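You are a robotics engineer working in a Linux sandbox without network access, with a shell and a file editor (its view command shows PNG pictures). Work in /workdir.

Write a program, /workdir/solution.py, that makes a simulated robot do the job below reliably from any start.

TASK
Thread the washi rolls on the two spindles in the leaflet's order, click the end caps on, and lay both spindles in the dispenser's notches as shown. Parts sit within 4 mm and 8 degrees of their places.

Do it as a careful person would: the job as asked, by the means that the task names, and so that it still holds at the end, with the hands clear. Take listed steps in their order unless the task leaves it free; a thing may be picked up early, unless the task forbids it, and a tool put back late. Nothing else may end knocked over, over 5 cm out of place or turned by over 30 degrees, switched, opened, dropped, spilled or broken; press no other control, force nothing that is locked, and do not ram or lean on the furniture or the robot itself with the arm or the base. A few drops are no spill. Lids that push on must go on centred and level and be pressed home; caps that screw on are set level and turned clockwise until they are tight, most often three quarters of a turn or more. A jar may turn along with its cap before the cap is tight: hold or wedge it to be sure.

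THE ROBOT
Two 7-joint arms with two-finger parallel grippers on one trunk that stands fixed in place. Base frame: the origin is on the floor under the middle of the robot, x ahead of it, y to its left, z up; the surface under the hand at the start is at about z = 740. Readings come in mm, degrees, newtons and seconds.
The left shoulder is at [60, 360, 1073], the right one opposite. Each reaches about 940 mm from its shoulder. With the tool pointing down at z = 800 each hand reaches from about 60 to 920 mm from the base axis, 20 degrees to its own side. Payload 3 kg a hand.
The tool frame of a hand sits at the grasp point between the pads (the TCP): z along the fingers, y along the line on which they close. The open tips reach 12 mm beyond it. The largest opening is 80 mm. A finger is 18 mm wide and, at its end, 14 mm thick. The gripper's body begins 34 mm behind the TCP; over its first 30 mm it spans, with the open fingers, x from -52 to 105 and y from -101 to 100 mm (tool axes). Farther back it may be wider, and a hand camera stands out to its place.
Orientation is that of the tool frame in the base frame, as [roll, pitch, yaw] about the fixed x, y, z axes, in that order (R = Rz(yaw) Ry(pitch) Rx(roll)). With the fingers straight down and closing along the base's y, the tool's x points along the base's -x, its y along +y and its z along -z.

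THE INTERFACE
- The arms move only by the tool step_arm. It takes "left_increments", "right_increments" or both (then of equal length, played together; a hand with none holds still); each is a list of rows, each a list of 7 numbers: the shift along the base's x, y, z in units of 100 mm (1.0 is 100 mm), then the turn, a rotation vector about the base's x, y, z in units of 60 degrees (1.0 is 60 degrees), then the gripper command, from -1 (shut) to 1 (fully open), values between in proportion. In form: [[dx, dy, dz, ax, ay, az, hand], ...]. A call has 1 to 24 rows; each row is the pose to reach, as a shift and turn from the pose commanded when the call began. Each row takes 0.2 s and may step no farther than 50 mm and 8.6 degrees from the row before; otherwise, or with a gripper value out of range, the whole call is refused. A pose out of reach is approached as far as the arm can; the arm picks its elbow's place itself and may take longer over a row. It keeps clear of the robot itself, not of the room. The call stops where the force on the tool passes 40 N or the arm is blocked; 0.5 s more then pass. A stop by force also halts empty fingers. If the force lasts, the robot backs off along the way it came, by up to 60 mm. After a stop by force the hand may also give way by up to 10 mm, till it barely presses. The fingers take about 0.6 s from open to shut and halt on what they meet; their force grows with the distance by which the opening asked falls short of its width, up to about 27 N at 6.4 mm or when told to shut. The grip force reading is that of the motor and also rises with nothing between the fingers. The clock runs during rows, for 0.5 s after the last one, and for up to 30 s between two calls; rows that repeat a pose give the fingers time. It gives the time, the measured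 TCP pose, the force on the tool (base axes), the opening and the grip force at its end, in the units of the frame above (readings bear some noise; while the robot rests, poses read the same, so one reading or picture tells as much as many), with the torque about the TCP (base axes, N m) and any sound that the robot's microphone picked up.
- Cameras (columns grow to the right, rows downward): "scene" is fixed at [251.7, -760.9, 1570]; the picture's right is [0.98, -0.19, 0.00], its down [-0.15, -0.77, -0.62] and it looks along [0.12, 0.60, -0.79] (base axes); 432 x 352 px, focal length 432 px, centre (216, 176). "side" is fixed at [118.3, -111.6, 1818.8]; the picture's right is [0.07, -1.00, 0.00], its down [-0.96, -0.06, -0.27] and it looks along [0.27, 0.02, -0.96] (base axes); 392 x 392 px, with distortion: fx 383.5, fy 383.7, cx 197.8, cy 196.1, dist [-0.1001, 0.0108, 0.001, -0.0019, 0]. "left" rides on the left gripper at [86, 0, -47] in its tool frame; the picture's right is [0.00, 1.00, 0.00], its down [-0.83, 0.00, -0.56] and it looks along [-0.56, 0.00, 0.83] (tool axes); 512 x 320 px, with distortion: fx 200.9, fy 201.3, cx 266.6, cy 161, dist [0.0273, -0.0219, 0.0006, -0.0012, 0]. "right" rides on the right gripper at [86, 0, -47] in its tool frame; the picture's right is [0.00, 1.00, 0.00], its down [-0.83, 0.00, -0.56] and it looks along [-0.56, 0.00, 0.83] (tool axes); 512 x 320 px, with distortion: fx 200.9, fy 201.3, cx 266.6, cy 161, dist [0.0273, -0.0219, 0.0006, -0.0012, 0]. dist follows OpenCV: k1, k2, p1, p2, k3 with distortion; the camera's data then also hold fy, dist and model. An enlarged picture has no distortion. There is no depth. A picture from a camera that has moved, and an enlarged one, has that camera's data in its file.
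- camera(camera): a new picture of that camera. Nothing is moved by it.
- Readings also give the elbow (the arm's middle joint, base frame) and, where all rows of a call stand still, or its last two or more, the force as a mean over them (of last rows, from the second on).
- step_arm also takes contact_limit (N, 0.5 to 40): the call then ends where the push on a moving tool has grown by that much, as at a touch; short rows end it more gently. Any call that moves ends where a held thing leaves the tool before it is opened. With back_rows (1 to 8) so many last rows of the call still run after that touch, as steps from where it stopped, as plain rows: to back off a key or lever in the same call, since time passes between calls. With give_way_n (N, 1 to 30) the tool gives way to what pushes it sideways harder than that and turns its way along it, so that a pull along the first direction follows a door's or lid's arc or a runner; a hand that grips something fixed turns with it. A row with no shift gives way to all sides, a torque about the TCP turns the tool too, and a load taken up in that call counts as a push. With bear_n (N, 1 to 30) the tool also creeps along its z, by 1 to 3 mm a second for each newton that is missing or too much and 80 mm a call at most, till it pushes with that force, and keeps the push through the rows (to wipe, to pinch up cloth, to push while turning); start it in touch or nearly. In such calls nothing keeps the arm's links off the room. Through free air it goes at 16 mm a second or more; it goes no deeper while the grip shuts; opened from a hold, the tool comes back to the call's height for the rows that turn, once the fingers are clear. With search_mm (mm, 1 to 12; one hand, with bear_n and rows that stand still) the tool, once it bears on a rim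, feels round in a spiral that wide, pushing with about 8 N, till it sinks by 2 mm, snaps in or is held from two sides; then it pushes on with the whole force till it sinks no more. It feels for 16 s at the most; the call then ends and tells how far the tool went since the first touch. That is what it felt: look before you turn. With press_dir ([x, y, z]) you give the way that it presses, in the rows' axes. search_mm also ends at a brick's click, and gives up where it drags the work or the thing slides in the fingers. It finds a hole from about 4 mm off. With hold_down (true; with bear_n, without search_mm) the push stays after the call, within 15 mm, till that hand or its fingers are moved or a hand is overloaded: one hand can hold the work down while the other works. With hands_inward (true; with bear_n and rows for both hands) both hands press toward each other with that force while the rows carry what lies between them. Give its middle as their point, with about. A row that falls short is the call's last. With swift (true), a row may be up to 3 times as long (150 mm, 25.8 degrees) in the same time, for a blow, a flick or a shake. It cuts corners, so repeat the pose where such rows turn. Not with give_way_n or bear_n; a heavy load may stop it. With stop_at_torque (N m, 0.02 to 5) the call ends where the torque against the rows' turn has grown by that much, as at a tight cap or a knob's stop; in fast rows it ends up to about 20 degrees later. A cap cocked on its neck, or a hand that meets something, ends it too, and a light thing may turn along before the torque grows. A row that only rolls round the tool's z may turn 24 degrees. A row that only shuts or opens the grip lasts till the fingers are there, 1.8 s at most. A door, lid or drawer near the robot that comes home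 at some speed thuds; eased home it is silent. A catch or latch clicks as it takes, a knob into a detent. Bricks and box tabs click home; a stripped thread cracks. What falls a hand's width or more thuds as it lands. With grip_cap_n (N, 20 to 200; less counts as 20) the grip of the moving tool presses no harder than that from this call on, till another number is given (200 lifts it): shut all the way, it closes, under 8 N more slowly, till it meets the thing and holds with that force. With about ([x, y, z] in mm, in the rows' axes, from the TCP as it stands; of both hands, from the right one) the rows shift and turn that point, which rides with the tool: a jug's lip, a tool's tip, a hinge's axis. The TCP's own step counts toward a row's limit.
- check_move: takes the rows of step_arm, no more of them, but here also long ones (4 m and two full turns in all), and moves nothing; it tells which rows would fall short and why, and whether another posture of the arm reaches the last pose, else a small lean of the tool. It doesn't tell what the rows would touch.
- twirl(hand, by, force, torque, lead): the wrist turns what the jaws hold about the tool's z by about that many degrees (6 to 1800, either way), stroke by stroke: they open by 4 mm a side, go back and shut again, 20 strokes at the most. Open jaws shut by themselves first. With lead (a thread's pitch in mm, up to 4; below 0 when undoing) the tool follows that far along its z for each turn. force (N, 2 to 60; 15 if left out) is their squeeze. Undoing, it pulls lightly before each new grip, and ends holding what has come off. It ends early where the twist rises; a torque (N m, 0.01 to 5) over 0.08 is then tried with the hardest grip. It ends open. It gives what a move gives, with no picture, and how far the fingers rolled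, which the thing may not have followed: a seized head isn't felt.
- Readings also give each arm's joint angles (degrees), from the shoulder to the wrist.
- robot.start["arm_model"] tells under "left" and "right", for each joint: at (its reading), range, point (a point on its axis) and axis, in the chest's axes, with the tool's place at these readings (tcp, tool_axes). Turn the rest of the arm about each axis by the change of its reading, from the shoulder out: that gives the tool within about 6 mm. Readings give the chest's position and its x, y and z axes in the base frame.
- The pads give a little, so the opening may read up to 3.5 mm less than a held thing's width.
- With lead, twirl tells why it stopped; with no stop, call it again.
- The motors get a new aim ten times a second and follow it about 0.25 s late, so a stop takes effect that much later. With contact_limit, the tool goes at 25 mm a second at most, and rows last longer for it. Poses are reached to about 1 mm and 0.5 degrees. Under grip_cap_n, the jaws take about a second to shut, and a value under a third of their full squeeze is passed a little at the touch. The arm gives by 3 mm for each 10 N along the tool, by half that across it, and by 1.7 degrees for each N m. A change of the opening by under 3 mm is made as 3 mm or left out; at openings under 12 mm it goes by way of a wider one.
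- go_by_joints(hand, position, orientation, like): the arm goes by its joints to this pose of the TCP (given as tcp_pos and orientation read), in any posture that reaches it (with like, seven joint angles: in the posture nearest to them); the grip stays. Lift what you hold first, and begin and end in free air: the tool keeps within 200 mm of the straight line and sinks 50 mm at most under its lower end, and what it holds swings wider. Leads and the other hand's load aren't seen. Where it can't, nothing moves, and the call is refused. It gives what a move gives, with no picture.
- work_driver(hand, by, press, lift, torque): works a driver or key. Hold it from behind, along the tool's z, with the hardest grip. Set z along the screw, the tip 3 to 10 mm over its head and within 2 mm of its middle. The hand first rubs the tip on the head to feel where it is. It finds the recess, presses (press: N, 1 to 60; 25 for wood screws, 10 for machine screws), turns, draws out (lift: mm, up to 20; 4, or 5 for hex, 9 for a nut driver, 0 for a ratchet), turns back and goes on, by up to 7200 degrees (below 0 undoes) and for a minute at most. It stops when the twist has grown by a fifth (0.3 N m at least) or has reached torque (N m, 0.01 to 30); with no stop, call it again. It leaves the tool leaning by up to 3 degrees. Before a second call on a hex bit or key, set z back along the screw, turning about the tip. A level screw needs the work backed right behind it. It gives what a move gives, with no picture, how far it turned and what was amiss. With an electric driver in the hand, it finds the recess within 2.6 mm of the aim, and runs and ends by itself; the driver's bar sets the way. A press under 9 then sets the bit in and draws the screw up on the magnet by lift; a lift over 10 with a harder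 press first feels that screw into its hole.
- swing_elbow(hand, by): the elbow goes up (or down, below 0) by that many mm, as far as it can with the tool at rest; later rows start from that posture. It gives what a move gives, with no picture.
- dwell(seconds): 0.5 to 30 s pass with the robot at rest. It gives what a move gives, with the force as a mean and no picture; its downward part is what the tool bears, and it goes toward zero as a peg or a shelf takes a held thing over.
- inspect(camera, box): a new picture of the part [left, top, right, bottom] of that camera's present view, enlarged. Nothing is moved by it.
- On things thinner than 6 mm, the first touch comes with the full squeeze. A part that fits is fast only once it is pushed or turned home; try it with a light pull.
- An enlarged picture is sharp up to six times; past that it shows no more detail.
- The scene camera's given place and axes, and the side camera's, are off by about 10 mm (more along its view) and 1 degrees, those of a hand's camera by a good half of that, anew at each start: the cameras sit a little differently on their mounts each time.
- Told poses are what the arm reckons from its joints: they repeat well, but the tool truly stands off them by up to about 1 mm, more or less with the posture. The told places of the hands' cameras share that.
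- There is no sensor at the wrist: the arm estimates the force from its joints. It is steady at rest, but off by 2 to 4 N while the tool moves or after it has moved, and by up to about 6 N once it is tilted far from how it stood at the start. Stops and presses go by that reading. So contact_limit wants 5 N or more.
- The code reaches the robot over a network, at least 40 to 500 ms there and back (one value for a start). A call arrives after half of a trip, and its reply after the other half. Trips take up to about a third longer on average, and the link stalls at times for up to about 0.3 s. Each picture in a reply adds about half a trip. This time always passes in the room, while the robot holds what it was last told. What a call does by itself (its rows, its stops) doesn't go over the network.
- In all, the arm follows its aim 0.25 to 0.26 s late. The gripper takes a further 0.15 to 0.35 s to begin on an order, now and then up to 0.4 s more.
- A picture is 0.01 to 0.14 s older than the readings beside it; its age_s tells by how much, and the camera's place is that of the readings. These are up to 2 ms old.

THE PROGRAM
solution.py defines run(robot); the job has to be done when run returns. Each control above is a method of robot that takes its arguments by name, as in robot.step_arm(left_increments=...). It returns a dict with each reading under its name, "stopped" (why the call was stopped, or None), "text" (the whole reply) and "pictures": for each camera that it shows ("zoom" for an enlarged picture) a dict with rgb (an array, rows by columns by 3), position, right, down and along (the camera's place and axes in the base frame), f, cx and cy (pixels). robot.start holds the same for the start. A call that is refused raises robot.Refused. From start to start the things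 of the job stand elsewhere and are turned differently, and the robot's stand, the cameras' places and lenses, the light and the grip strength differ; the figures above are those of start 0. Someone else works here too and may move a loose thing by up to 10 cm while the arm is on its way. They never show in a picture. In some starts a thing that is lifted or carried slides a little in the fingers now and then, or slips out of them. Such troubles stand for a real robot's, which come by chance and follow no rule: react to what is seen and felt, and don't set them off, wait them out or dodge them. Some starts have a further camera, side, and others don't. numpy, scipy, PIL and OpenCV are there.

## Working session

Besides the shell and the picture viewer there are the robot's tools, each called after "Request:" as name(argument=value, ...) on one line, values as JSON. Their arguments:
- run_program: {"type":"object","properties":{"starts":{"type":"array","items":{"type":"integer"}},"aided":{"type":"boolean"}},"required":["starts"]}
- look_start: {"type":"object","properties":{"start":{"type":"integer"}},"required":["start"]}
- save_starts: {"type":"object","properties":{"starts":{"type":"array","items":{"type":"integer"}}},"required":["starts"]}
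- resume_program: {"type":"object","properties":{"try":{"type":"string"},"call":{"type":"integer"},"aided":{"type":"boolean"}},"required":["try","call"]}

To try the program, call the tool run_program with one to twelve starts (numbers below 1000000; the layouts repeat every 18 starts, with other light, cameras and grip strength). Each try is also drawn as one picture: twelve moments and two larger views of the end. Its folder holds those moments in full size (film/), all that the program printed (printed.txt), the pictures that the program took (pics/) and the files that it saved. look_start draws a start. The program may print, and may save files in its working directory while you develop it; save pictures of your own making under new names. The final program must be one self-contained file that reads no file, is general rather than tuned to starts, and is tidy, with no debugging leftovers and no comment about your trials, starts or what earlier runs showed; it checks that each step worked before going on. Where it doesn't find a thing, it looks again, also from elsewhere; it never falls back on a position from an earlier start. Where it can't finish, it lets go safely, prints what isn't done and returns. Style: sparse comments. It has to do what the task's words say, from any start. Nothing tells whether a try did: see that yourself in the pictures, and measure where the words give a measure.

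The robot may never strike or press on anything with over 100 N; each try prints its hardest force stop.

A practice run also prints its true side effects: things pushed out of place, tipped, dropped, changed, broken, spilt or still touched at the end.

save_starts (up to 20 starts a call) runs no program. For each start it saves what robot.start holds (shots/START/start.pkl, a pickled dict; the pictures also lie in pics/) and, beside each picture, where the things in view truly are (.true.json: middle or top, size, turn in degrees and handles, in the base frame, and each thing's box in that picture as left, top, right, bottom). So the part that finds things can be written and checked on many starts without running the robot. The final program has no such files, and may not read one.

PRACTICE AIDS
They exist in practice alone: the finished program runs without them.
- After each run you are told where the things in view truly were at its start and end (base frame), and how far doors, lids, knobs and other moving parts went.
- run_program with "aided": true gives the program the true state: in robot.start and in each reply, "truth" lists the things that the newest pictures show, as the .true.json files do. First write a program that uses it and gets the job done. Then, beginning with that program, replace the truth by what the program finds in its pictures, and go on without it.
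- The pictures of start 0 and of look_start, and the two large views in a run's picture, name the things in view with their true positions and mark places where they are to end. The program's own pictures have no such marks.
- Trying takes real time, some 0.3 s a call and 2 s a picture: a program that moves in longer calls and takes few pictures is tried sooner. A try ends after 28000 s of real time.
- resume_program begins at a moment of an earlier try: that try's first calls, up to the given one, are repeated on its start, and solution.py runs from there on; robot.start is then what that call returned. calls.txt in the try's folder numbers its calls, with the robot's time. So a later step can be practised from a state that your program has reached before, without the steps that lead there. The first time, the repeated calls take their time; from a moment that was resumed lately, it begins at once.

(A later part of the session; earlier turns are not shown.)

```bash
cd /workdir/dev; cat p1_geom.py p2_shapes.py p3_view.py
```

```text
"""Threads the washi rolls on their spindles, caps them and lays them in the dispenser."""
import collections
import contextlib
import functools
import itertools

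import cv2
import numpy as np
from scipy.optimize import least_squares
from scipy.spatial.transform import Rotation

UP = np.array([0.0, 0.0, 1.0])
PIXEL = 0.5
norm = np.linalg.norm


# ---------------------------------------------------------------- geometry

def unit(v):
    return np.asarray(v, float) / norm(v)


def turn(axis, degrees):
    return Rotation.from_rotvec(np.radians(degrees) * np.asarray(axis, float)).as_matrix()


def rot_z(degrees):
    return turn(UP, degrees)


def azimuth(v):
    return np.degrees(np.arctan2(v[1], v[0]))


def heading(degrees):
    return rot_z(degrees)[:, 0]


def wrap(degrees):
    return (degrees + 180) % 360 - 180


def angle(a, b):
    return np.degrees(np.arctan2(norm(np.cross(a, b)), np.dot(a, b)))


def circle(radius, height, count):
    a = np.linspace(0, 2 * np.pi, count, endpoint=False)
    return np.c_[radius * np.cos(a), radius * np.sin(a), np.full(count, height)]


def swing(a, b):
    """The shortest turn that takes direction a to direction b."""
    axis = np.cross(a, b)
    if norm(axis) < 1e-9:
        axis = np.cross(a, [0.6, 0.8, 0.01])
    return turn(unit(axis), angle(a, b))


class Pose:
    def __init__(self, p=(0, 0, 0), R=None):
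        self.p = np.array(p, float)
        self.R = np.eye(3) if R is None else np.array(R, float)

    def __mul__(self, other):
        return Pose(self.p + self.R @ other.p, self.R @ other.R)

    def __call__(self, points):
        return np.asarray(points, float) @ self.R.T + self.p

    def inv(self):
        return Pose(-self.R.T @ self.p, self.R.T)

    def moved(self, shift):
        return Pose(self.p + shift, self.R)

    def nudged(self, step):
        return Pose(self.p + step[:3], Rotation.from_rotvec(step[3:], degrees=True).as_matrix() @ self.R)

    def offset(self, other):
        """The shift and turn (degrees) that nudge this pose to the other."""
        return np.r_[other.p - self.p, Rotation.from_matrix(other.R @ self.R.T).as_rotvec(degrees=True)]

    @property
    def axis(self):
        return self.R[:, 2]

    @property
    def upright(self):
        return abs(self.axis[2]) > 0.7


def along(p, axis):
    return Pose(p, swing(UP, unit(axis)))


# ---------------------------------------------------------------- shapes

MARCH = np.concatenate([[0.8, 1.6, 2.6, 4], np.arange(6, 220, 3.0)])


class Shape:
    def outline(self, eye):
        """Points, tangents and kinds of the edges that are seen from eye, in the shape's frame."""
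        points, tangents, kinds = self.edges(eye)
        seen = ~self.hides(points, eye)
        return points[seen], tangents[seen], kinds[seen]

    def hides(self, points, eye):
        rays = eye - points
        rays /= norm(rays, axis=1, keepdims=True)
        first = (((self.middle - points) * rays).sum(1) - self.size).clip(0)
        hit = (norm(np.cross(self.middle - points, rays), axis=1) < self.size) & (first < norm(eye - points, axis=1))
        if hit.any():
            steps = first[hit, None] + MARCH[MARCH < 2 * self.size]
            hit[hit] = self.inside(points[hit, None] + steps[..., None] * rays[hit, None]).any(1)
        return hit


class Round(Shape):
    """A turned part: tubes (inner radius, outer radius, from, to) and rims (radius, height, kind)."""

    def __init__(self, tubes, rims):
        self.tubes, self.rims = tubes, rims
        self.radius = max(t[1] for t in tubes)
        self.length = max(t[3] for t in tubes)
        self.middle = UP * self.length / 2
        self.size = np.hypot(self.radius, self.length / 2)
        self.pieces = np.array([np.vstack([circle(r, h, 12) for h in ends]) for _, r, *ends in tubes])
        self.skin = np.vstack(self.pieces)
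        spread = np.random.default_rng(0).uniform([-self.radius, -self.radius, 0], [self.radius, self.radius, self.length], (2000, 3))
        self.filling = spread[self.inside(spread)][:80]

    def inside(self, points):
        r, h = np.hypot(points[..., 0], points[..., 1]), points[..., 2]
        hit = np.zeros(r.shape, bool)
        for r0, r1, h0, h1 in self.tubes:
            hit |= (r > r0 + 0.15 * np.sign(r0) - 0.01) & (r < r1 - 0.15) & (h > h0 + 0.05) & (h < h1 - 0.05)
        return hit

    def edges(self, eye):
        points, tangents, kinds = [], [], []
        for r, h, kind in self.rims:
            points.append(circle(r, h, int(12 + 1.6 * r)))
            tangents.append(np.cross(UP, points[-1]) / r)
            kinds.append(np.full(len(points[-1]), kind))
        for _, r, h0, h1 in self.tubes:
            if np.hypot(*eye[:2]) > r + 1 and h1 - h0 > 9:
                h = np.arange(h0 + 2, h1 - 1.5, 2.5)
                for side in (-1, 1):
                    a = np.arctan2(eye[1], eye[0]) + side * np.arccos(r / np.hypot(*eye[:2]))
                    points.append(np.c_[r * np.cos(a) + 0 * h, r * np.sin(a) + 0 * h, h])
                    tangents.append(np.tile(UP, (len(h), 1)))
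                    kinds.append(np.zeros(len(h), int))
        return np.vstack(points), np.vstack(tangents), np.concatenate(kinds)

    def slabs(self, pose):
        lean, rise, way = norm(pose.axis[:2]), abs(pose.axis[2]), heading(azimuth(pose.axis))
        return [[*pose(UP * (h0 + h1) / 2), *way[:2], lean * (h1 - h0) / 2, r * (1 - rise), r * rise, rise * (h1 - h0) / 2 + r * lean]
                for _, r, h0, h1 in self.tubes]


class Blocks(Shape):
    """A part made of boxes (low corner, high corner), with straight edges (from, to)."""

    def __init__(self, boxes, lines=(), spacing=4.0):
        self.boxes = np.array(boxes, float)
        low, high = self.boxes[:, 0].min(0), self.boxes[:, 1].max(0)
        self.middle, self.size = (low + high) / 2, norm(high - low) / 2
        self.pieces = np.array([list(itertools.product(*box.T)) for box in self.boxes])
        self.skin = np.array(list(itertools.product(*zip(low, high))))
        self.points, self.tangents = np.zeros((0, 3)), np.zeros((0, 3))
        for a, b in np.array(lines, float):
            n = max(1, round(norm(b - a) / spacing))
            self.points = np.vstack([self.points, a + np.outer((np.arange(n) + 0.5) / n, b - a)])
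            self.tangents = np.vstack([self.tangents, np.tile(unit(b - a), (n, 1))])

    def inside(self, points):
        hit = np.zeros(points.shape[:-1], bool)
        for low, high in self.boxes:
            hit |= ((points > low + 0.1) & (points < high - 0.1)).all(-1)
        return hit

    def edges(self, eye):
        return self.points, self.tangents, np.zeros(len(self.points), int)

    def slabs(self, pose):
        return [[*pose((low + high) / 2), *unit(pose.R[:2, 0]), *(high - low)[:2] / 2, 0, (high - low)[2] / 2]
                for low, high in self.boxes]


def gap(points, slabs):
    """The least distance from points to upright rounded slabs, each of which reaches down to the table."""
    if not len(slabs):
        return np.inf
    x, y, z, cos, sin, half_u, half_v, radius, half_z = np.array(slabs).T
    points = points[points[:, 2] < max((z + half_z).max(), points[:, 2].min()) + 20]
    dx, dy = points[:, :1] - x, points[:, 1:2] - y
    u, v = abs(dx * cos + dy * sin) - half_u, abs(dy * cos - dx * sin) - half_v
    side = np.hypot(u.clip(0), v.clip(0)) - radius
    return float(np.hypot(side.clip(0), (points[:, 2:] - z - half_z).clip(0)).min())


# ---------------------------------------------------------------- pictures

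class View:
    """A picture with its camera; mount corrects the told place of the camera."""

    def __init__(self, picture, mount=None, blockers=()):
        self.rgb = np.asarray(picture["rgb"], np.float32)
        self.smooth = cv2.GaussianBlur(self.rgb, (0, 0), 0.7)
        axes = np.array([picture["right"], picture["down"], picture["along"]], float).T
        self.told = Pose(picture["position"], Rotation.from_matrix(axes).as_matrix())
        self.mount = mount or [Pose()]
        self.f = np.array([picture["f"], picture.get("fy", picture["f"])], float)
        self.centre = np.array([picture["cx"], picture["cy"]], float) - PIXEL
        self.dist = np.array(picture.get("dist", np.zeros(5)), float)
        self.blockers = list(blockers)
        self.height, self.width = self.rgb.shape[:2]

    @property
    def camera(self):
        return self.told * self.mount[0]

    def free(self):
        """1 where the picture isn't covered by the hand."""
        mask = np.ones((self.height, self.width), np.float32)
        for corners in self.blockers:
            cv2.fillConvexPoly(mask, cv2.convexHull(self.project(corners).round().astype(np.int32)), 0)
        mask[[0, -1]] = mask[:, [0, -1]] = 0
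        return mask

    def project(self, points):
        q = self.camera.inv()(points)
        xy = np.clip(q[..., :2] / np.maximum(q[..., 2:], 1.0), -1.9, 1.9)
        if self.dist.any():
            k1, k2, p1, p2, _ = self.dist
            x, y = xy[..., 0], xy[..., 1]
            r2 = np.minimum(x * x + y * y, 2.9)
            k = 1 + k1 * r2 + k2 * r2 * r2
            xy = np.stack([x * k + 2 * p1 * x * y + p2 * (r2 + 2 * x * x),
                           y * k + 2 * p2 * x * y + p1 * (r2 + 2 * y * y)], -1)
        return xy * self.f + self.centre

    def scale(self, point):
        """Pixels per millimetre at a point."""
        return self.f[0] / max(1.0, self.camera.inv()(point)[2])

    def holds(self, uv, margin=1.0):
        return ((uv > margin) & (uv < np.array([self.width, self.height]) - 1 - margin)).all(-1)

    def sample(self, uv, image=None):
        image = self.smooth if image is None else image
        grid = np.asarray(uv, np.float32).reshape(-1, uv.shape[-2], 2)
        out = cv2.remap(image, grid, None, cv2.INTER_LINEAR, borderMode=cv2.BORDER_REPLICATE)
        return out.reshape(uv.shape[:-1] + image.shape[2:])

    def hidden(self, points, others=()):
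        if not len(points):
            return np.zeros(0, bool)
        eye, hit = self.camera.p, self.sample(self.project(points), self.free) < 0.99
        for shape, pose in others:
            back = pose.inv()
            hit |= shape.hides(back(points), back(eye))
        return hit


def find_edges(view, shape, pose, reach, others=()):
    """For each visible edge point of the shape, the picture's edge within reach (mm) across it."""
    points, tangents, kinds = shape.outline(pose.inv()(view.camera.p))
    world = pose(points)
    uv = view.project(world)
    run = view.project(pose(points + 0.1 * tangents)) - uv
    keep = view.holds(uv, 3) & (norm(run, axis=1) > 0.02 * view.scale(pose.p))
    keep[keep] = ~view.hidden(world[keep], others)
    points, kinds, uv, run = points[keep], kinds[keep], uv[keep], run[keep]
    if len(points) < 8:
        return None
    run /= norm(run, axis=1, keepdims=True)
    normal = np.c_[run[:, 1], -run[:, 0]]
    outward = view.project(pose(points * [1.01, 1.01, 1])) - uv
    normal *= np.where((outward * normal).sum(1) < 0, -1, 1)[:, None]
    span = max(2.5, reach * view.scale(pose(shape.middle)))
    step = max(0.7, span / 14)
    offsets = np.arange(-int(span / step) - 2, int(span / step) + 3) * step
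    line = uv[:, None] + offsets[:, None] * normal[:, None]
    image = view.smooth if step < 1.6 else cv2.GaussianBlur(view.rgb, (0, 0), step * 0.55)
    profile = sum(view.sample(line + s * run[:, None], image) for s in (-1.5, 0, 1.5)) / 3
    change = profile[:, 2:] - profile[:, :-2]
    strength = norm(change, axis=2)
    white = profile.min(2)
    signed = np.maximum(0, kinds[:, None] * (white[:, 2:] - white[:, :-2])) * 1.7
    strength = np.where(kinds[:, None] == 0, strength, signed)
    offsets = offsets[2:-2]
    left, mid, right = strength[:, :-2], strength[:, 1:-1], strength[:, 2:]
    merit = ((mid >= left) & (mid > right)) * mid / (mid + 40) * np.exp(-0.5 * (offsets / (0.7 * span)) ** 2)
    rows, best = np.arange(len(points)), merit.argmax(1)
    a, b, c = left[rows, best], mid[rows, best], right[rows, best]
    found = offsets[best] + step * np.clip(0.5 * (a - c) / np.minimum(a - 2 * b + c, -1e-3), -1, 1)
    weight = np.clip((b - 5) / 15, 0, 1) * (merit.max(1) > 0)
    return dict(points=points, normal=normal, target=uv + found[:, None] * normal, weight=weight,
                offset=found, kinds=kinds, span=span)


def misfit(view, pose, edges):
    return ((view.project(pose(edges["points"])) - edges["target"]) * edges["normal"]).sum(1)


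def fit(views, shape, pose, sigma, reaches=(6, 3, 1.5, 0.8), others=()):
    """Moves a shape onto the pictures' edges. sigma: how far it may go (x, y, z in mm, turns in degrees).

    Gives the pose and the share of its edges that the pictures bear out."""
    shift = Pose(shape.middle)
    start, state, prior = pose * shift, np.zeros(6), 1 / np.asarray(sigma, float)

    def at(x):
        return start.nudged(x) * shift.inv()

    for reach in reaches:
        found = [(v, e) for v in views if (e := find_edges(v, shape, at(state), reach, others))]
        if not found:
            return pose, 0.0
        weight = np.concatenate([e["weight"] for _, e in found])
        span = np.concatenate([np.full(len(e["weight"]), e["span"]) for _, e in found])

        def errors(x):
            return np.concatenate([misfit(v, at(x), e) for v, e in found])

        error = errors(state)
        slope = np.stack([(errors(state + d) - error) / 0.01 for d in np.eye(6) * 0.01], 1)
        step = np.zeros(6)
        for width in (0.6, 0.35, 0.2, 0.15):
            soft = np.maximum(0.6, width * span)
            w = weight / (1 + ((error + slope @ step) / soft) ** 2) ** 2 / (3 * soft) ** 2
            step = np.linalg.solve(slope.T @ (w[:, None] * slope) + np.diag(prior ** 2),
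                                   -slope.T @ (w * error) - prior ** 2 * state)
        state = state + step
    return at(state), support(views, shape, at(state), others)


def support(views, shape, pose, others=()):
    votes = []
    for view in views:
        edges = find_edges(view, shape, pose, 1.0, others)
        if edges:
            slack = max(0.9, 0.3 * view.scale(pose(shape.middle)))
            votes.append(edges["weight"] * np.exp(-0.5 * (edges["offset"] / slack) ** 2))
    return float(np.concatenate(votes).sum() / max(sum(map(len, votes)) + 5, 40)) if votes else 0.0


def best_fit(views, shape, poses, reaches, others=(), sigma=None, enough=1.0):
    """The best of the fits from several poses. Unless sigma is given, what stands level is kept nearly so."""
    best = (None, 0.0)
    for pose in poses:
        free = sigma or ((6, 6, 1, 1.2, 1.2, 5) if angle(pose.axis, UP) < 4 else (6, 6, 3, 7, 7, 7))
        best = max(best, fit(views, shape, pose, free, reaches, others), key=lambda t: t[1])
        if best[1] > enough:
            break
    return best


def absent(view, shape, pose, others):
    """Whether the picture clearly shows that the thing isn't there."""
    points = pose(shape.outline(pose.inv()(view.camera.p))[0])
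    if view.scale(pose.p) < 0.6 or np.mean(view.holds(view.project(points), 8) & ~view.hidden(points, others)) < 0.8:
        return False
    return fit([view], shape, pose, (2, 2, 1, 2, 2, 2), (3, 1.5), others)[1] < 0.3
```

```bash
cd /workdir/dev; cat p4_parts.py p5_arm.py
```

```text
# ---------------------------------------------------------------- the kit

ORDER = (("red", "orange", "yellow", "green", "teal"), ("blue", "purple", "pink", "brown", "black"))
TAPES = dict(red=(.8, .26, .25), orange=(.97, .61, .25), yellow=(.99, .89, .32), green=(.41, .69, .37), teal=(.17, .61, .65),
             blue=(.25, .44, .86), purple=(.55, .39, .82), pink=(.98, .72, .87), brown=(.55, .36, .25), black=(.22, .23, .26))
ROLL = Round([(15, 22, 0, 15)], [(14.95, 15, 1), (16.5, 15, -1), (22, 15, 0), (22, 0, 0), (14.95, 0, 1), (16.5, 0, -1)])
CAP = Round([(5.3, 20, 0, 10)], [(5.3, 10, 0), (20, 10, 0), (20, 0, 0), (5.3, 0, 0)])
SOCKET = Round([(5.5, 19, 0, 11.7)], [(5.5, 11.7, 0), (18.95, 11.7, 0), (18.95, 0, 0)])
SPINDLE = Round([(0, 5, 0, 12), (0, 20, 12, 17), (0, 14, 17, 91), (0, 11, 91, 94), (0, 5, 94, 115.8), (0, 3.8, 115.8, 117)],
                [(20, 12, 0), (20, 17, 0), (14, 17, 0), (14, 91, 0), (11, 94, 0), (5, 94, 0), (5, 115.8, 0), (3.8, 117, 0)])
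FLANGE_TOP, SHOULDER, BALANCE = 17.0, 94.0, 58.0
ROWS, NOTCHES = ("front", "back"), ((0, -37.0, 45.5), (0, 43.0, 69.8))


def dispenser_shape():
    x, y, wall, floor, rail, step = 57.7, 75.0, 10.0, 13.6, 32.3, 3.0
    boxes, side = [((-x, -y, 0), (x, y, floor)), ((-x, -y, 0), (x, 7.3 - y, rail))], [(-y, 1.5)]
    for (_, c, h), y0, y1 in zip(NOTCHES, (-y, step), (step, y)):
        top = h + 11.9
        side += [(y0, top), (c - 9.6, top), (c - 5.6, top - 6), (c - 5.6, h - 5), (c + 5.6, h - 5),
                 (c + 5.6, top - 6), (c + 9.6, top), (y1, top)]
        for a, b, z in ((y0, y1, h - 5), (y0, c - 5.6, top - 6), (c + 5.6, y1, top - 6), (y0, c - 9.6, top), (c + 9.6, y1, top)):
            boxes += [((-x, a, 0), (wall - x, b, z)), ((x - wall, a, 0), (x, b, z))]
    side.append((y, 1.5))
    lines = [((-x, *p), (x, *p)) for p in (side[0], side[-1])]
    lines += [((wall - x, *p), (x - wall, *p)) for p in ((y, floor), (-y, rail), (7.3 - y, rail))]
    for s in (-1, 1):
        outer, inner = s * x, s * (x - wall)
        lines += [((e, *p), (e, *q)) for e in (outer, inner) for p, q in zip(side, side[1:])]
        lines += [((outer, *p), (inner, *p)) for p in side[1:-1]]
        lines += [((outer, *side[0]), (outer, *side[-1])), ((inner, 7.3 - y, floor), (inner, y, floor))]
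    return Blocks(boxes, lines)


DISPENSER = dispenser_shape()


def gripper_boxes(width):
    w = width / 2
    boxes = [((-20, -102, -112), (20, 102, -35)), ((-53, -16, -86), (-29, 16, -44)), ((72, -15, -84), (112, 15, -46)),
             ((20, -7, -100), (75, 7, -66)), ((-45, -45, -260), (45, 45, -108))]
    for s in (-1, 1):
        for x, y0, y1, z0, z1 in ((9.5, 0, 15.5, -6.5, 12), (10.5, 8, 21, -15, -6.5), (11.5, 10, 27, -35, -15)):
            boxes.append(((-x, min(s * (w + y0), s * (w + y1)), z0), (x, max(s * (w + y0), s * (w + y1)), z1)))
    return boxes


def finger_corners(width):
    """Corners of convex pieces that cover the fingers in the hand's pictures."""
    pieces = (((11, 0, 17, 13.5), (11, 0, 17, -8)), ((11, 7, 18, -6), (13, 16, 34, -33)))
    return [[(a * x, s * (width / 2 + y), z) for x, *ys, z in piece for y in ys for a in (-1, 1)] for piece in pieces for s in (-1, 1)]


@functools.cache
def gripper_skin(width):
    """Points all over the hand and the wrist, in the tool frame."""
    skin = []
    for low, high in np.array(gripper_boxes(width) + [((-95, -95, -280), (95, 95, -170))]):
        counts = np.ceil((high - low) / (6 - high[2] / 14)).astype(int) + 1
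        grid = np.stack(np.meshgrid(*map(np.linspace, low, high, counts)), -1).reshape(-1, 3)
        skin.append(grid[((grid == low) | (grid == high)).any(1)])
    return np.vstack(skin)


@functools.cache
def loaded(count):
    """A spindle with so many rolls on it; the sixth piece is the cap."""
    tubes, rims = SPINDLE.tubes + [(14, 22, FLANGE_TOP, FLANGE_TOP + ROLL.length * min(count, 5))], SPINDLE.rims
    if count > 5:
        tubes, rims = tubes + [(5, 20, SHOULDER, SHOULDER + 10)], rims + [(20, SHOULDER, 0), (20, SHOULDER + 10, 0)]
    return Round(tubes, rims) if count else SPINDLE

# ---------------------------------------------------------------- arms

class Trouble(Exception):
    """A step didn't go as meant."""


def tool_down(side, pitch=0.0):
    """Fingers down, the camera toward the azimuth side; pitch raises the camera."""
    return rot_z(side) @ turn([0, 1, 0], -pitch) @ np.diag([1.0, -1.0, -1.0])


class Kinematics:
    """Tells the elbow-up posture of an arm for a tool pose."""

    def __init__(self, model, chest):
        self.at, self.range = np.array(model["at"]), np.array(model["range"])
        self.points, self.axes = chest(model["point"]), np.array(model["axis"]) @ chest.R.T
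        self.axes /= norm(self.axes, axis=1, keepdims=True)
        self.tool = chest * Pose(model["tcp"], Rotation.from_matrix(np.array(model["tool_axes"]).T).as_matrix())
        self.shoulder = self.points[0]
        self.signs = np.sign(self.axes[[0, 6], 2])

    def forward(self, joints):
        turns = Rotation.from_rotvec(self.axes * (joints - self.at)[:, None], degrees=True).as_matrix()
        R, p, points, axes = np.eye(3), np.zeros(3), [], []
        for point, axis, T in zip(self.points, self.axes, turns):
            points.append(R @ point + p)
            axes.append(R @ axis)
            p, R = points[-1] - R @ T @ point, R @ T
        return Pose(p, R) * self.tool, np.array(points), np.array(axes)

    def posture(self, pose, easy=True):
        """Joint angles, or None where the pose is out of (easy) reach."""
        out = azimuth(pose.p - 210 * pose.axis - self.shoulder)
        joints = np.array([self.signs[0] * out, 5, 0, 120, 0, 55, self.signs[1] * (azimuth(-pose.R[:, 0]) - out)])
        free = [0, 1, 3, 4, 5, 6]
        for _ in range(25):
            tool, points, axes = self.forward(joints)
            error = np.r_[pose.p - tool.p, 300 * Rotation.from_matrix(pose.R @ tool.R.T).as_rotvec()]
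            if norm(error) < 1:
                joints[6] = self.range[6].mean() + wrap(joints[6] - self.range[6].mean())
                margin = np.array([10, 10, 0, 5, 30, 10, 14])
                inside = (joints > self.range[:, 0] + margin) & (joints < self.range[:, 1] - margin)
                return joints if not easy or (inside.all() and joints[3] > 42 and joints[5] > 9) else None
            J = np.c_[np.cross(axes, tool.p - points), 300 * axes][free].T
            step = np.degrees(np.linalg.solve(J.T @ J + 150 * np.eye(6), J.T @ error))
            joints[free] += step * min(1, 25 / abs(step).max())
        return None

    def strain(self, pose, room):
        """0 in a comfortable posture, more toward the joints' limits; inf out of reach, or near the wall or the other hand."""
        if norm((pose.p - 210 * pose.axis - room.berth(-np.sign(self.shoulder[1])).p)[:2]) < 280:
            return np.inf
        joints = self.posture(pose)
        if joints is None or room.to_wall(self.forward(joints)[1][3:4]) < 110 + max(0, -joints[1]):
            return np.inf
        beyond = [(70 - joints[3]) / 5, (joints[3] - 152) / 2, (abs(joints[4]) - 50) / 8, (22 - joints[5]) / 3, (abs(joints[6]) - 120) / 8]
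        return np.clip(beyond, 0, None).sum() + abs(joints[6]) / 200


class Hand:
    def __init__(self, rig, name):
        self.rig, self.name = rig, name
        start = rig.robot.start
        chest = Pose(start["chest position"], np.array(start["chest axes"]).T)
        self.arm = Kinematics(start["arm_model"][name], chest)
        self.side = np.sign(self.arm.shoulder[1])
        self.lens = View(start["pictures"][name])
        self.lens.told = self.pose.inv() * self.lens.told
        self.mount = self.lens.mount
        self.opening, self.aim, self.trust = 80.0, self.pose, 1
        self.part, self.seat, self.span, self.parked = None, None, 0, False

    def reading(self, key):
        return np.array(self.rig.reply[f"{self.name}_{key}"], float)

    @property
    def pose(self):
        return Pose(self.reading("tcp_pos"), Rotation.from_euler("xyz", self.reading("orientation"), degrees=True).as_matrix())

    @property
    def width(self):
        return float(self.reading("grip_width"))

    @property
    def load(self):
        """Where the held part is."""
        return self.pose * self.seat

    def body(self):
        """Points over the hand and what it holds, in the tool frame."""
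        skin = gripper_skin(2 * round(max(self.width, self.opening) / 2))
        return np.vstack([skin, self.seat(self.part.shape.skin)]) if self.part else skin

    def placing(self, target):
        """The tool pose nearest to the present one that has the held part at the target."""
        R = swing(self.load.axis, target.axis) @ self.pose.R
        return Pose(target.p - R @ self.seat.p, R)

    def play(self, poses, **options):
        """One call of rows. The pose last commanded is kept, and drawn toward the readings in free air."""
        rows = [[*(q.p - self.aim.p) / 100, *Rotation.from_matrix(q.R @ self.aim.R.T).as_rotvec(degrees=True) / 60,
                 self.opening / 40 - 1] for q in poses]
        rows = [[float(v) for v in row] for row in rows]
        stopped = self.rig.call("step_arm", **{f"{self.name}_increments": rows}, **options)["stopped"]
        lag, self.parked = poses[-1].offset(self.pose), False
        if stopped or "bear_n" in options or norm(lag[:3]) > 2.5 or norm(lag[3:]) > 1.5:
            self.aim, self.trust = self.pose, 1
        elif norm(self.aim.offset(poses[-1])) > 2:
            self.trust = min(self.trust + 1, 4)
            self.aim = poses[-1].nudged(lag / self.trust)
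        else:
            self.aim = poses[-1]
        if self.part and (self.width < 5 or "left the tool" in str(stopped)):
            name, self.part.last, self.part = self.part.name, self.pose.p, None
            raise Trouble(f"the {name} left the fingers")
        return stopped

    def follow(self, waypoints, pace=45.0, **options):
        """Straight from pose to pose, at most pace mm a row. Gives the reason of a stop."""
        waypoints = list(waypoints)
        while waypoints:
            last, rows = self.aim, []
            while waypoints and len(rows) < 24 and norm(self.aim.offset(last)[3:]) < 165:
                step = last.offset(waypoints[0])
                n = max(1, int(np.ceil(max(norm(step[:3]) / pace, norm(step[3:]) / 8.3) - 1e-6)))
                last = last.nudged(step / n)
                rows.append(last)
                if n == 1:
                    waypoints.pop(0)
            stopped = self.play(rows, **options)
            if stopped or ("bear_n" not in options and norm(last.p - self.pose.p) > 12):
                return stopped or "fell short"
        return None

    def move(self, pose, pace=45.0, **options):
        return self.follow([pose], pace, **options)

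    def feel(self, pose, force=9.0, pace=8.0):
        """A slow move that ends at a touch."""
        return self.move(pose, pace, contact_limit=force)

    def grip(self, opening):
        self.opening = float(np.clip(opening, 0, 80))
        return self.play([self.aim] * 2)

    def rise(self, height):
        if self.aim.p[2] < height - 1 and (stopped := self.move(Pose([*self.aim.p[:2], height], self.aim.R), 25)):
            raise Trouble(f"the {self.name} hand stopped while rising: {stopped}")

    def route(self, goal):
        """Poses round the shoulder to the goal, turning the way that the wrist allows."""
        start, joints, posture = self.aim, self.reading("joint angles"), self.arm.posture(goal, easy=False)
        if posture is None:
            raise Trouble(f"the {self.name} hand can't reach {goal.p.round()}")
        a, b = start.p - self.arm.shoulder, goal.p - self.arm.shoulder
        sweep, radii = wrap(azimuth(b) - azimuth(a)), (norm(a[:2]), norm(b[:2]))
        leans = [start.R.T @ UP, goal.R.T @ UP]
        flats = [q.R @ swing(lean, -UP).T for q, lean in zip((start, goal), leans)]
        spin = wrap(azimuth(flats[1][:, 0]) - azimuth(flats[0][:, 0]))
        spin += 360 * round((self.arm.signs[1] * (posture[6] - joints[6]) + sweep - spin) / 360)
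        length = max(norm(b - a), np.radians(abs(sweep)) * max(radii))
        n = int(np.ceil(max(1, length / 40, np.hypot(spin, angle(*leans)) / 8)))
        path = []
        for t in np.arange(n + 1) / n:
            p = self.arm.shoulder + heading(azimuth(a) + t * sweep) * (radii[0] + t * (radii[1] - radii[0]))
            p[2] = start.p[2] + t * (goal.p[2] - start.p[2])
            path.append(Pose(p, rot_z(t * spin) @ flats[0] @ swing(unit((1 - t) * leans[0] + t * leans[1]), -UP)))
        return path

    def straighten(self):
        """Takes out the sideways lean that the elbow gathers over many moves."""
        if abs(self.reading("joint angles")[2]) > 10 and (like := self.arm.posture(self.pose)) is not None:
            position, orientation = (self.reading(key).tolist() for key in ("tcp_pos", "orientation"))
            with contextlib.suppress(self.rig.robot.Refused):
                self.rig.call("go_by_joints", hand=self.name, position=position, orientation=orientation, like=like.tolist())
            self.aim, self.trust = self.pose, 1

    def lift_elbow(self, slack):
        joints = self.arm.posture(self.pose, easy=False)
        if joints is not None and (sag := self.arm.forward(joints)[1][3, 2] - self.reading("elbow")[2]) > slack:
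            with contextlib.suppress(self.rig.robot.Refused):
                self.rig.call("swing_elbow", hand=self.name, by=float(sag + 10))
            self.aim, self.trust = self.pose, 1

    def viewpoints(self, point, distance, sides, pitches, floor, aside):
        """Poses from which the camera sees the point at that distance, so far aside in its picture, the fingers above floor."""
        eye = self.lens.camera
        for pitch in pitches:
            for side in sides:
                R = tool_down(side, pitch)
                ray = R @ eye.R @ unit([aside, -0.08, 1])
                p = point - distance * ray - R @ eye.p
                yield Pose(p + ray * min(0, (floor - p[2]) / ray[2]), R)

    def inward(self, point):
        return azimuth(self.arm.shoulder - point)

    def blockers(self):
        return self.pose(finger_corners(self.width))

    def picture(self):
        return View(self.rig.call("camera", camera=self.name)["pictures"][self.name], self.mount, self.blockers())

    def zoom(self, points, margin):
        """An enlarged picture of these points with a margin (mm) round them, or None if they're out of view."""
        local = self.pose.inv()(np.atleast_2d(points))
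        local = local[self.lens.camera.inv()(local)[:, 2] > 15]
        uv = self.lens.project(local)
        if not self.lens.holds(uv).any():
            return None
        pad = np.array([[margin * self.lens.scale(q)] for q in local])
        pad = pad * (1 + (((uv - self.lens.centre) / self.lens.f) ** 2)) ** 0.5
        size = np.array([self.lens.width, self.lens.height])
        low, high = np.clip((uv - pad).min(0), 0, size), np.clip((uv + pad).max(0), 0, size)
        half = size * min(0.49, max(1 / 12, *((high - low) / size / 2)))
        middle = np.clip((low + high) / 2, half, size - half)
        box = [int(round(v)) for v in (*(middle - half), *(middle + half))]
        return View(self.rig.call("inspect", camera=self.name, box=box)["pictures"]["zoom"], self.mount, self.blockers())


class Rig:
    def __init__(self, robot):
        self.robot, self.reply, self.sounds = robot, robot.start, ""
        self.hands = [Hand(self, "left"), Hand(self, "right")]

    def call(self, control, **arguments):
        reply = getattr(self.robot, control)(**arguments)
        if "time_s" in reply:
            self.reply = reply
        self.sounds += str(reply.get("heard", ""))
        return reply
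```

```bash
cd /workdir/dev; cat p6_find.py
```

```text
# ---------------------------------------------------------------- finding things

MAT_HALF, MAT_THICK, TABLE = np.array([155.0, 420.0]), 9.0, 740.0
MAT_CORNERS = [(x * MAT_HALF[0], y * MAT_HALF[1], 0) for x, y in ((-1, -1), (-1, 1), (1, 1), (1, -1))]
MAT = Blocks([((*-MAT_HALF, -MAT_THICK), (*MAT_HALF, 0))], list(zip(MAT_CORNERS, np.roll(MAT_CORNERS, -1, 0))), 15)
LEAFLET_HALF, LEAFLET_SLOPE = 210.0, 1.37
LEAFLET_RIM = [(x, side * LEAFLET_HALF, x * LEAFLET_SLOPE) for x, side in ((80, -1), (0, -1), (0, 1), (80, 1))]
LEAFLET = Blocks([((0, -LEAFLET_HALF, -2), (80, LEAFLET_HALF, -1))], list(zip(LEAFLET_RIM, LEAFLET_RIM[1:])), 8)


class Plan:
    """A level grid of points round a pose, on which pictures are laid out as seen from above."""

    def __init__(self, frame, half, cell):
        self.frame, self.cell = frame, cell
        x, y = (np.arange(-h, h + 1e-6, cell) for h in half)
        self.local = np.stack(np.broadcast_arrays(x[:, None], y[None], 0.0), -1)
        self.points = frame(self.local)

    def lay(self, view, height, image=None):
        uv = view.project(self.points + height * UP)
        return view.sample(uv, image), view.sample(uv, view.free) > 0.99

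    def kernel(self, radius):
        n = int(np.ceil(radius / self.cell))
        return np.meshgrid(*[np.arange(-n, n + 1) * self.cell] * 2, indexing="ij")

    def peaks(self, score, apart, least):
        size = 2 * int(apart / self.cell) + 1
        top = (score >= cv2.dilate(score, np.ones((size, size), np.uint8))) & (score > least)
        return sorted(((float(score[i, j]), self.points[i, j], (i, j)) for i, j in zip(*np.nonzero(top))), key=lambda t: -t[0])


def blur(image, kernel):
    return cv2.filter2D(image.astype(np.float32), -1, (kernel / kernel.sum()).astype(np.float32), borderType=cv2.BORDER_CONSTANT)


def warmth(rgb):
    return (rgb[..., 0] - rgb[..., 2]) / (rgb[..., 0] + rgb[..., 2] + 20)


def find_rectangle(plan, field, half, yaws, border):
    """The place and yaw where the field is highest inside a rectangle and lowest round it, and how clearly (0 to 1)."""
    x, y = plan.kernel(norm(half) + border)
    best = (-9, None)
    for yaw in yaws:
        out = (abs(np.stack([x, y], -1) @ rot_z(yaw)[:2, :2]) - half).max(-1)
        score = blur(field, out < -border) + blur(field, (out > -border) & (out < 0)) - 2 * blur(field, (out > 0) & (out < border))
        i = np.unravel_index(score.argmax(), score.shape)
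        best = max(best, (score[i] / 4, Pose(plan.points[i], plan.frame.R @ rot_z(yaw))), key=lambda t: t[0])
    return best[1], float(best[0])


def coolness(plan, views, least):
    """-1 where the pictures show the wooden table, 1 where they show something well over least less warm."""
    cool, seen = np.zeros((2, *plan.points.shape[:2]))
    for view in views:
        warm, ok = plan.lay(view, 0, warmth(view.smooth))
        if ok.sum() > 500:
            wood = np.percentile(warm[ok], 80)
            cool, seen = cool + ok * np.clip((wood - warm - least) / (0.7 * least), -1, 1), seen + ok
    return cool / np.maximum(seen, 1)


def find_mat(views):
    """The blue-grey board on the wooden table."""
    plan = Plan(Pose([600, 0, TABLE + MAT_THICK]), (450, 800), 6.0)
    return find_rectangle(plan, coolness(plan, views, 0.17), MAT_HALF, np.arange(-15, 15.1, 1.5), 40)


def find_leaflet(views, mat):
    """The middle of the foot of the leaflet, which leans back behind the board, and how clearly it is seen."""
    plan = Plan(mat * Pose([MAT_HALF[0] + 125, 0, -MAT_THICK]), (120, 480), 4.0)
    band, _ = find_rectangle(plan, coolness(plan, views, 0.12), (20, LEAFLET_HALF), np.arange(-16, 16.1, 1), 16)
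    return fit(views, LEAFLET, band * Pose([-20, 0, 0]), (10, 20, 0.01, 0.01, 0.01, 2), (12, 6, 3))


def wood_hull(plan, views, height):
    """1 where every view shows wood at that height, -1 where one doesn't, 0 where too few reach."""
    hull, seen = 1, np.zeros(plan.points.shape[:2])
    on_mat = (abs(plan.local[..., :2]) < MAT_HALF).all(-1)
    for view in views:
        warm, ok = plan.lay(view, height, warmth(view.smooth))
        if (ok & on_mat).sum() > 300:
            wood = np.clip((warm - np.percentile(warm[ok & on_mat], 30) - 0.14) / 0.08, -1, 1)
            hull, seen = np.minimum(hull, np.where(ok, wood, 1)), seen + ok
    return np.where(seen >= 2, hull, np.minimum(hull, 0))


def find_dispenser(views, mat):
    """Poses that the dispenser may have."""
    plan = Plan(mat, MAT_HALF + 60, 3.0)
    hull = wood_hull(plan, views, 6) * (abs(plan.local[..., :2]) < MAT_HALF - 6).all(-1)
    pose, _ = find_rectangle(plan, hull, DISPENSER.boxes[0, 1, :2], np.arange(0, 180, 4), 15)
    poses = [pose * Pose(R=rot_z(yaw)) for yaw in (0, 180)]
    return poses + [pose * Pose(R=rot_z(yaw)) * Pose([x, y, 0]) for yaw in (90, 270) for x in (-17, 17) for y in (-17, 17)]


def find_spindles(views, mat):
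    """Poses that a bare, upright spindle may have."""
    plan, score = Plan(mat, MAT_HALF + 130, 2.0), 0
    for radius, height in ((20, 17), (14, 91), (5, 116)):
        fields, seen = zip(*(edge_field(plan, view, height) for view in views))
        score = score + circle_score(plan, sum(fields) / (sum(seen) + 0.7), radius) / 3
    wood = (wood_hull(plan, views, 30) > 0) & (wood_hull(plan, views, 70) > 0)
    return [Pose(p) for _, p, _ in plan.peaks((score * wood).astype(np.float32), 20, 0.1)[:6]]


def edge_field(plan, view, height):
    """Twice the direction of the picture's edges at that height as a complex number, and where the picture reaches."""
    image, seen = plan.lay(view, height)
    image = np.sqrt(image + 8)
    slope = sum(k * cv2.Sobel(image, cv2.CV_32F, *d, scale=1 / 8 / plan.cell) for k, d in ((1, (0, 1)), (1j, (1, 0))))
    seen = cv2.erode(seen.astype(np.uint8), np.ones((3, 3), np.uint8))
    return seen * (slope ** 2).sum(2) / ((abs(slope) ** 2).sum(2) + 0.09), seen


def circle_score(plan, field, radius):
    x, y = plan.kernel(radius + 4)
    ring = np.exp(-0.5 * ((np.hypot(x, y) - radius) / 0.9) ** 2)
    kernel = ring * np.exp(2j * np.arctan2(y, x)) / ring.sum()
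    return sum(cv2.filter2D(part(field).astype(np.float32), -1, part(kernel).astype(np.float32)) for part in (np.real, np.imag))


def find_discs(view, mat):
    """Where rolls, caps or sockets seem to lie, the clearest first."""
    plan = Plan(mat, MAT_HALF + 130, 1.5)
    ring = functools.partial(circle_score, plan, edge_field(plan, view, 13)[0])
    return [(score, p) for score, p, _ in plan.peaks(np.maximum(ring(22) + ring(15.7), ring(19.5) + ring(5.4)) / 2, 20, 0.36)]


def strangeness(view, mat, known):
    """1 where a picture shows something that isn't known, -1 at bare table, board or dispenser, else 0."""
    def pixels(points):
        return view.project(points).round().astype(np.int32)

    labels = np.zeros((view.height, view.width), np.uint8)
    cv2.fillPoly(labels, [pixels(mat(MAT.points * [1.2, 1.3, 0] + [8, 0, -MAT_THICK]))], 1)
    cv2.fillPoly(labels, [pixels(mat(MAT.points))], 2)
    near = cv2.dilate((labels == 2).astype(np.uint8), np.ones((31, 31), np.uint8)) > 0
    for shape, pose in sorted(known, key=lambda t: t[0] is not DISPENSER):
        for piece in shape.pieces:
            cv2.fillConvexPoly(labels, cv2.convexHull(pixels(pose(piece))), 3 * (shape is DISPENSER))
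    labels[(cv2.morphologyEx(labels, cv2.MORPH_GRADIENT, np.ones((4, 4), np.uint8)) > 0) | (view.free < 1)] = 0
    shade, field = np.log(view.smooth + 10), np.zeros(labels.shape, np.float32)
    for label, limits in ((1, (0.16, 0.4, -0.45)), (2, (0.14, 0.4, -0.6)), (3, (0.45, 0.8, -2))):
        if (near & (labels == label)).any():
            change = shade[labels == label] - np.median(shade[near & (labels == label)], 0)
            light = change.mean(1, keepdims=True)
            odd = (np.c_[norm(change - light, axis=1), light, light] / limits).max(1)
            field[labels == label] = np.clip(3 * (odd - 1), -1, 1)
    return field


def covered(views, fields, points):
    return np.mean([view.sample(view.project(points), field) for view, field in zip(views, fields)], 0)


def find_fallen(views, fields, shape, places, sway=1.0):
    """The pose, about one of the places, in which a shape best covers what is strange in the pictures, and how well.

    With a small sway, its axis stays nearly level."""
    merit, random = functools.partial(covered, views, fields), np.random.default_rng(len(views))
    body = np.vstack([shape.filling[:30], shape.skin[::2]]) - shape.middle
    middles = places[np.argsort(-merit(places[None])[0])[:200].repeat(10)]
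    angles = random.uniform([90 - 90 * sway, 0], [90 + 90 * sway, 360], (len(middles), 2))
    turns = Rotation.from_euler("yz", angles, degrees=True)
    for spread in np.geomspace(10, 0.7, 12):
        middles = middles + random.normal(0, spread, middles.shape)
        turns = Rotation.from_rotvec(random.normal(0, spread / shape.size, middles.shape) * [sway, sway, 1]) * turns
        points = body @ turns.inv().as_matrix()
        middles[:, 2] = np.maximum(middles[:, 2], TABLE + 3 - points[..., 2].min(1))
        scores = merit(middles[:, None] + points).mean(1)
        best = np.argsort(-scores)[:200].repeat(10)
        middles, turns = middles[best], turns[best]
    axis = turns[0].apply(UP)
    return along(middles[0] - axis * shape.length / 2, axis), scores.max()


def calibrate(mount, views, roll):
    """Corrects a camera's mount so that all its views of one roll agree. Gives the roll and the misfit (mm)."""
    face, level, error = UP * ROLL.length, TABLE + MAT_THICK + ROLL.length, np.inf
    for reaches in ((12, 8, 5, 3, 1.5, 0.8), (4, 2, 1, 0.8), (1.5, 0.8)):
        sights = []
        for view in views:
            near = [roll.moved(p - roll.p) for _, p in find_discs(view, roll) if norm(p - roll.p) < 25] if reaches[0] > 5 else []
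            pose, score = fit([view], ROLL, (near + [roll])[0], (10, 10, 10, 4, 4, 1), reaches)
            if score > 0.45:
                sights.append((view, view.camera.inv()(pose(face)), pose.axis))
        if len(sights) < 5:
            return roll, np.inf

        def errors(x):
            gaps = []
            for view, sight, _ in sights:
                gap = sight - (view.told * Pose().nudged(x[:6])).inv()(x[6:])
                gaps.append(gap - 0.85 * unit(sight) * (gap @ unit(sight)))
            return np.r_[np.concatenate(gaps), x[:3] / 60, x[3:6] / 6, np.tanh((x[8] - level) / 3)]

        best = least_squares(errors, np.r_[np.zeros(6), roll(face)])
        mount[0] = Pose().nudged(best.x[:6])
        axis = unit(np.mean([s[2] for s in sights], 0))
        roll, error = along(best.x[6:] - ROLL.length * axis, axis), abs(best.fun[:-7]).max()
    return roll, error


def face_colour(view, pose, radius, height, others=()):
    """The middling colour along a circle on a part's upper face."""
    points = pose(circle(radius, height, 60))
    uv = view.project(points)
    uv = uv[view.holds(uv) & ~view.hidden(points, others)]
    return np.median(view.sample(uv, view.rgb), 0) if len(uv) > 4 else np.ones(3)


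def cap_whiteness(views, shape, pose):
    """How white a full spindle is where its cap should be."""
    return sum(face_colour(view, pose, CAP.radius + 0.3, SHOULDER + 4, [(shape, pose)]).min() for view in views)


def tape_misfits(view, pose, others=()):
    """How far a roll's colour, beside its white core, is from each of the kit's."""
    def tone(share):
        return np.r_[np.subtract(share, min(share)) / (np.ptp(share) + 0.1), 0.8 * max(share)]

    tape, core = (face_colour(view, pose, radius, ROLL.length, others) for radius in (19.3, 15.75))
    core = core + (25 if core.min() > 250 else 1)  # a burnt-out core is brighter than it reads
    return {name: norm(tone(tape / core) - tone(share)) for name, share in TAPES.items()}
```

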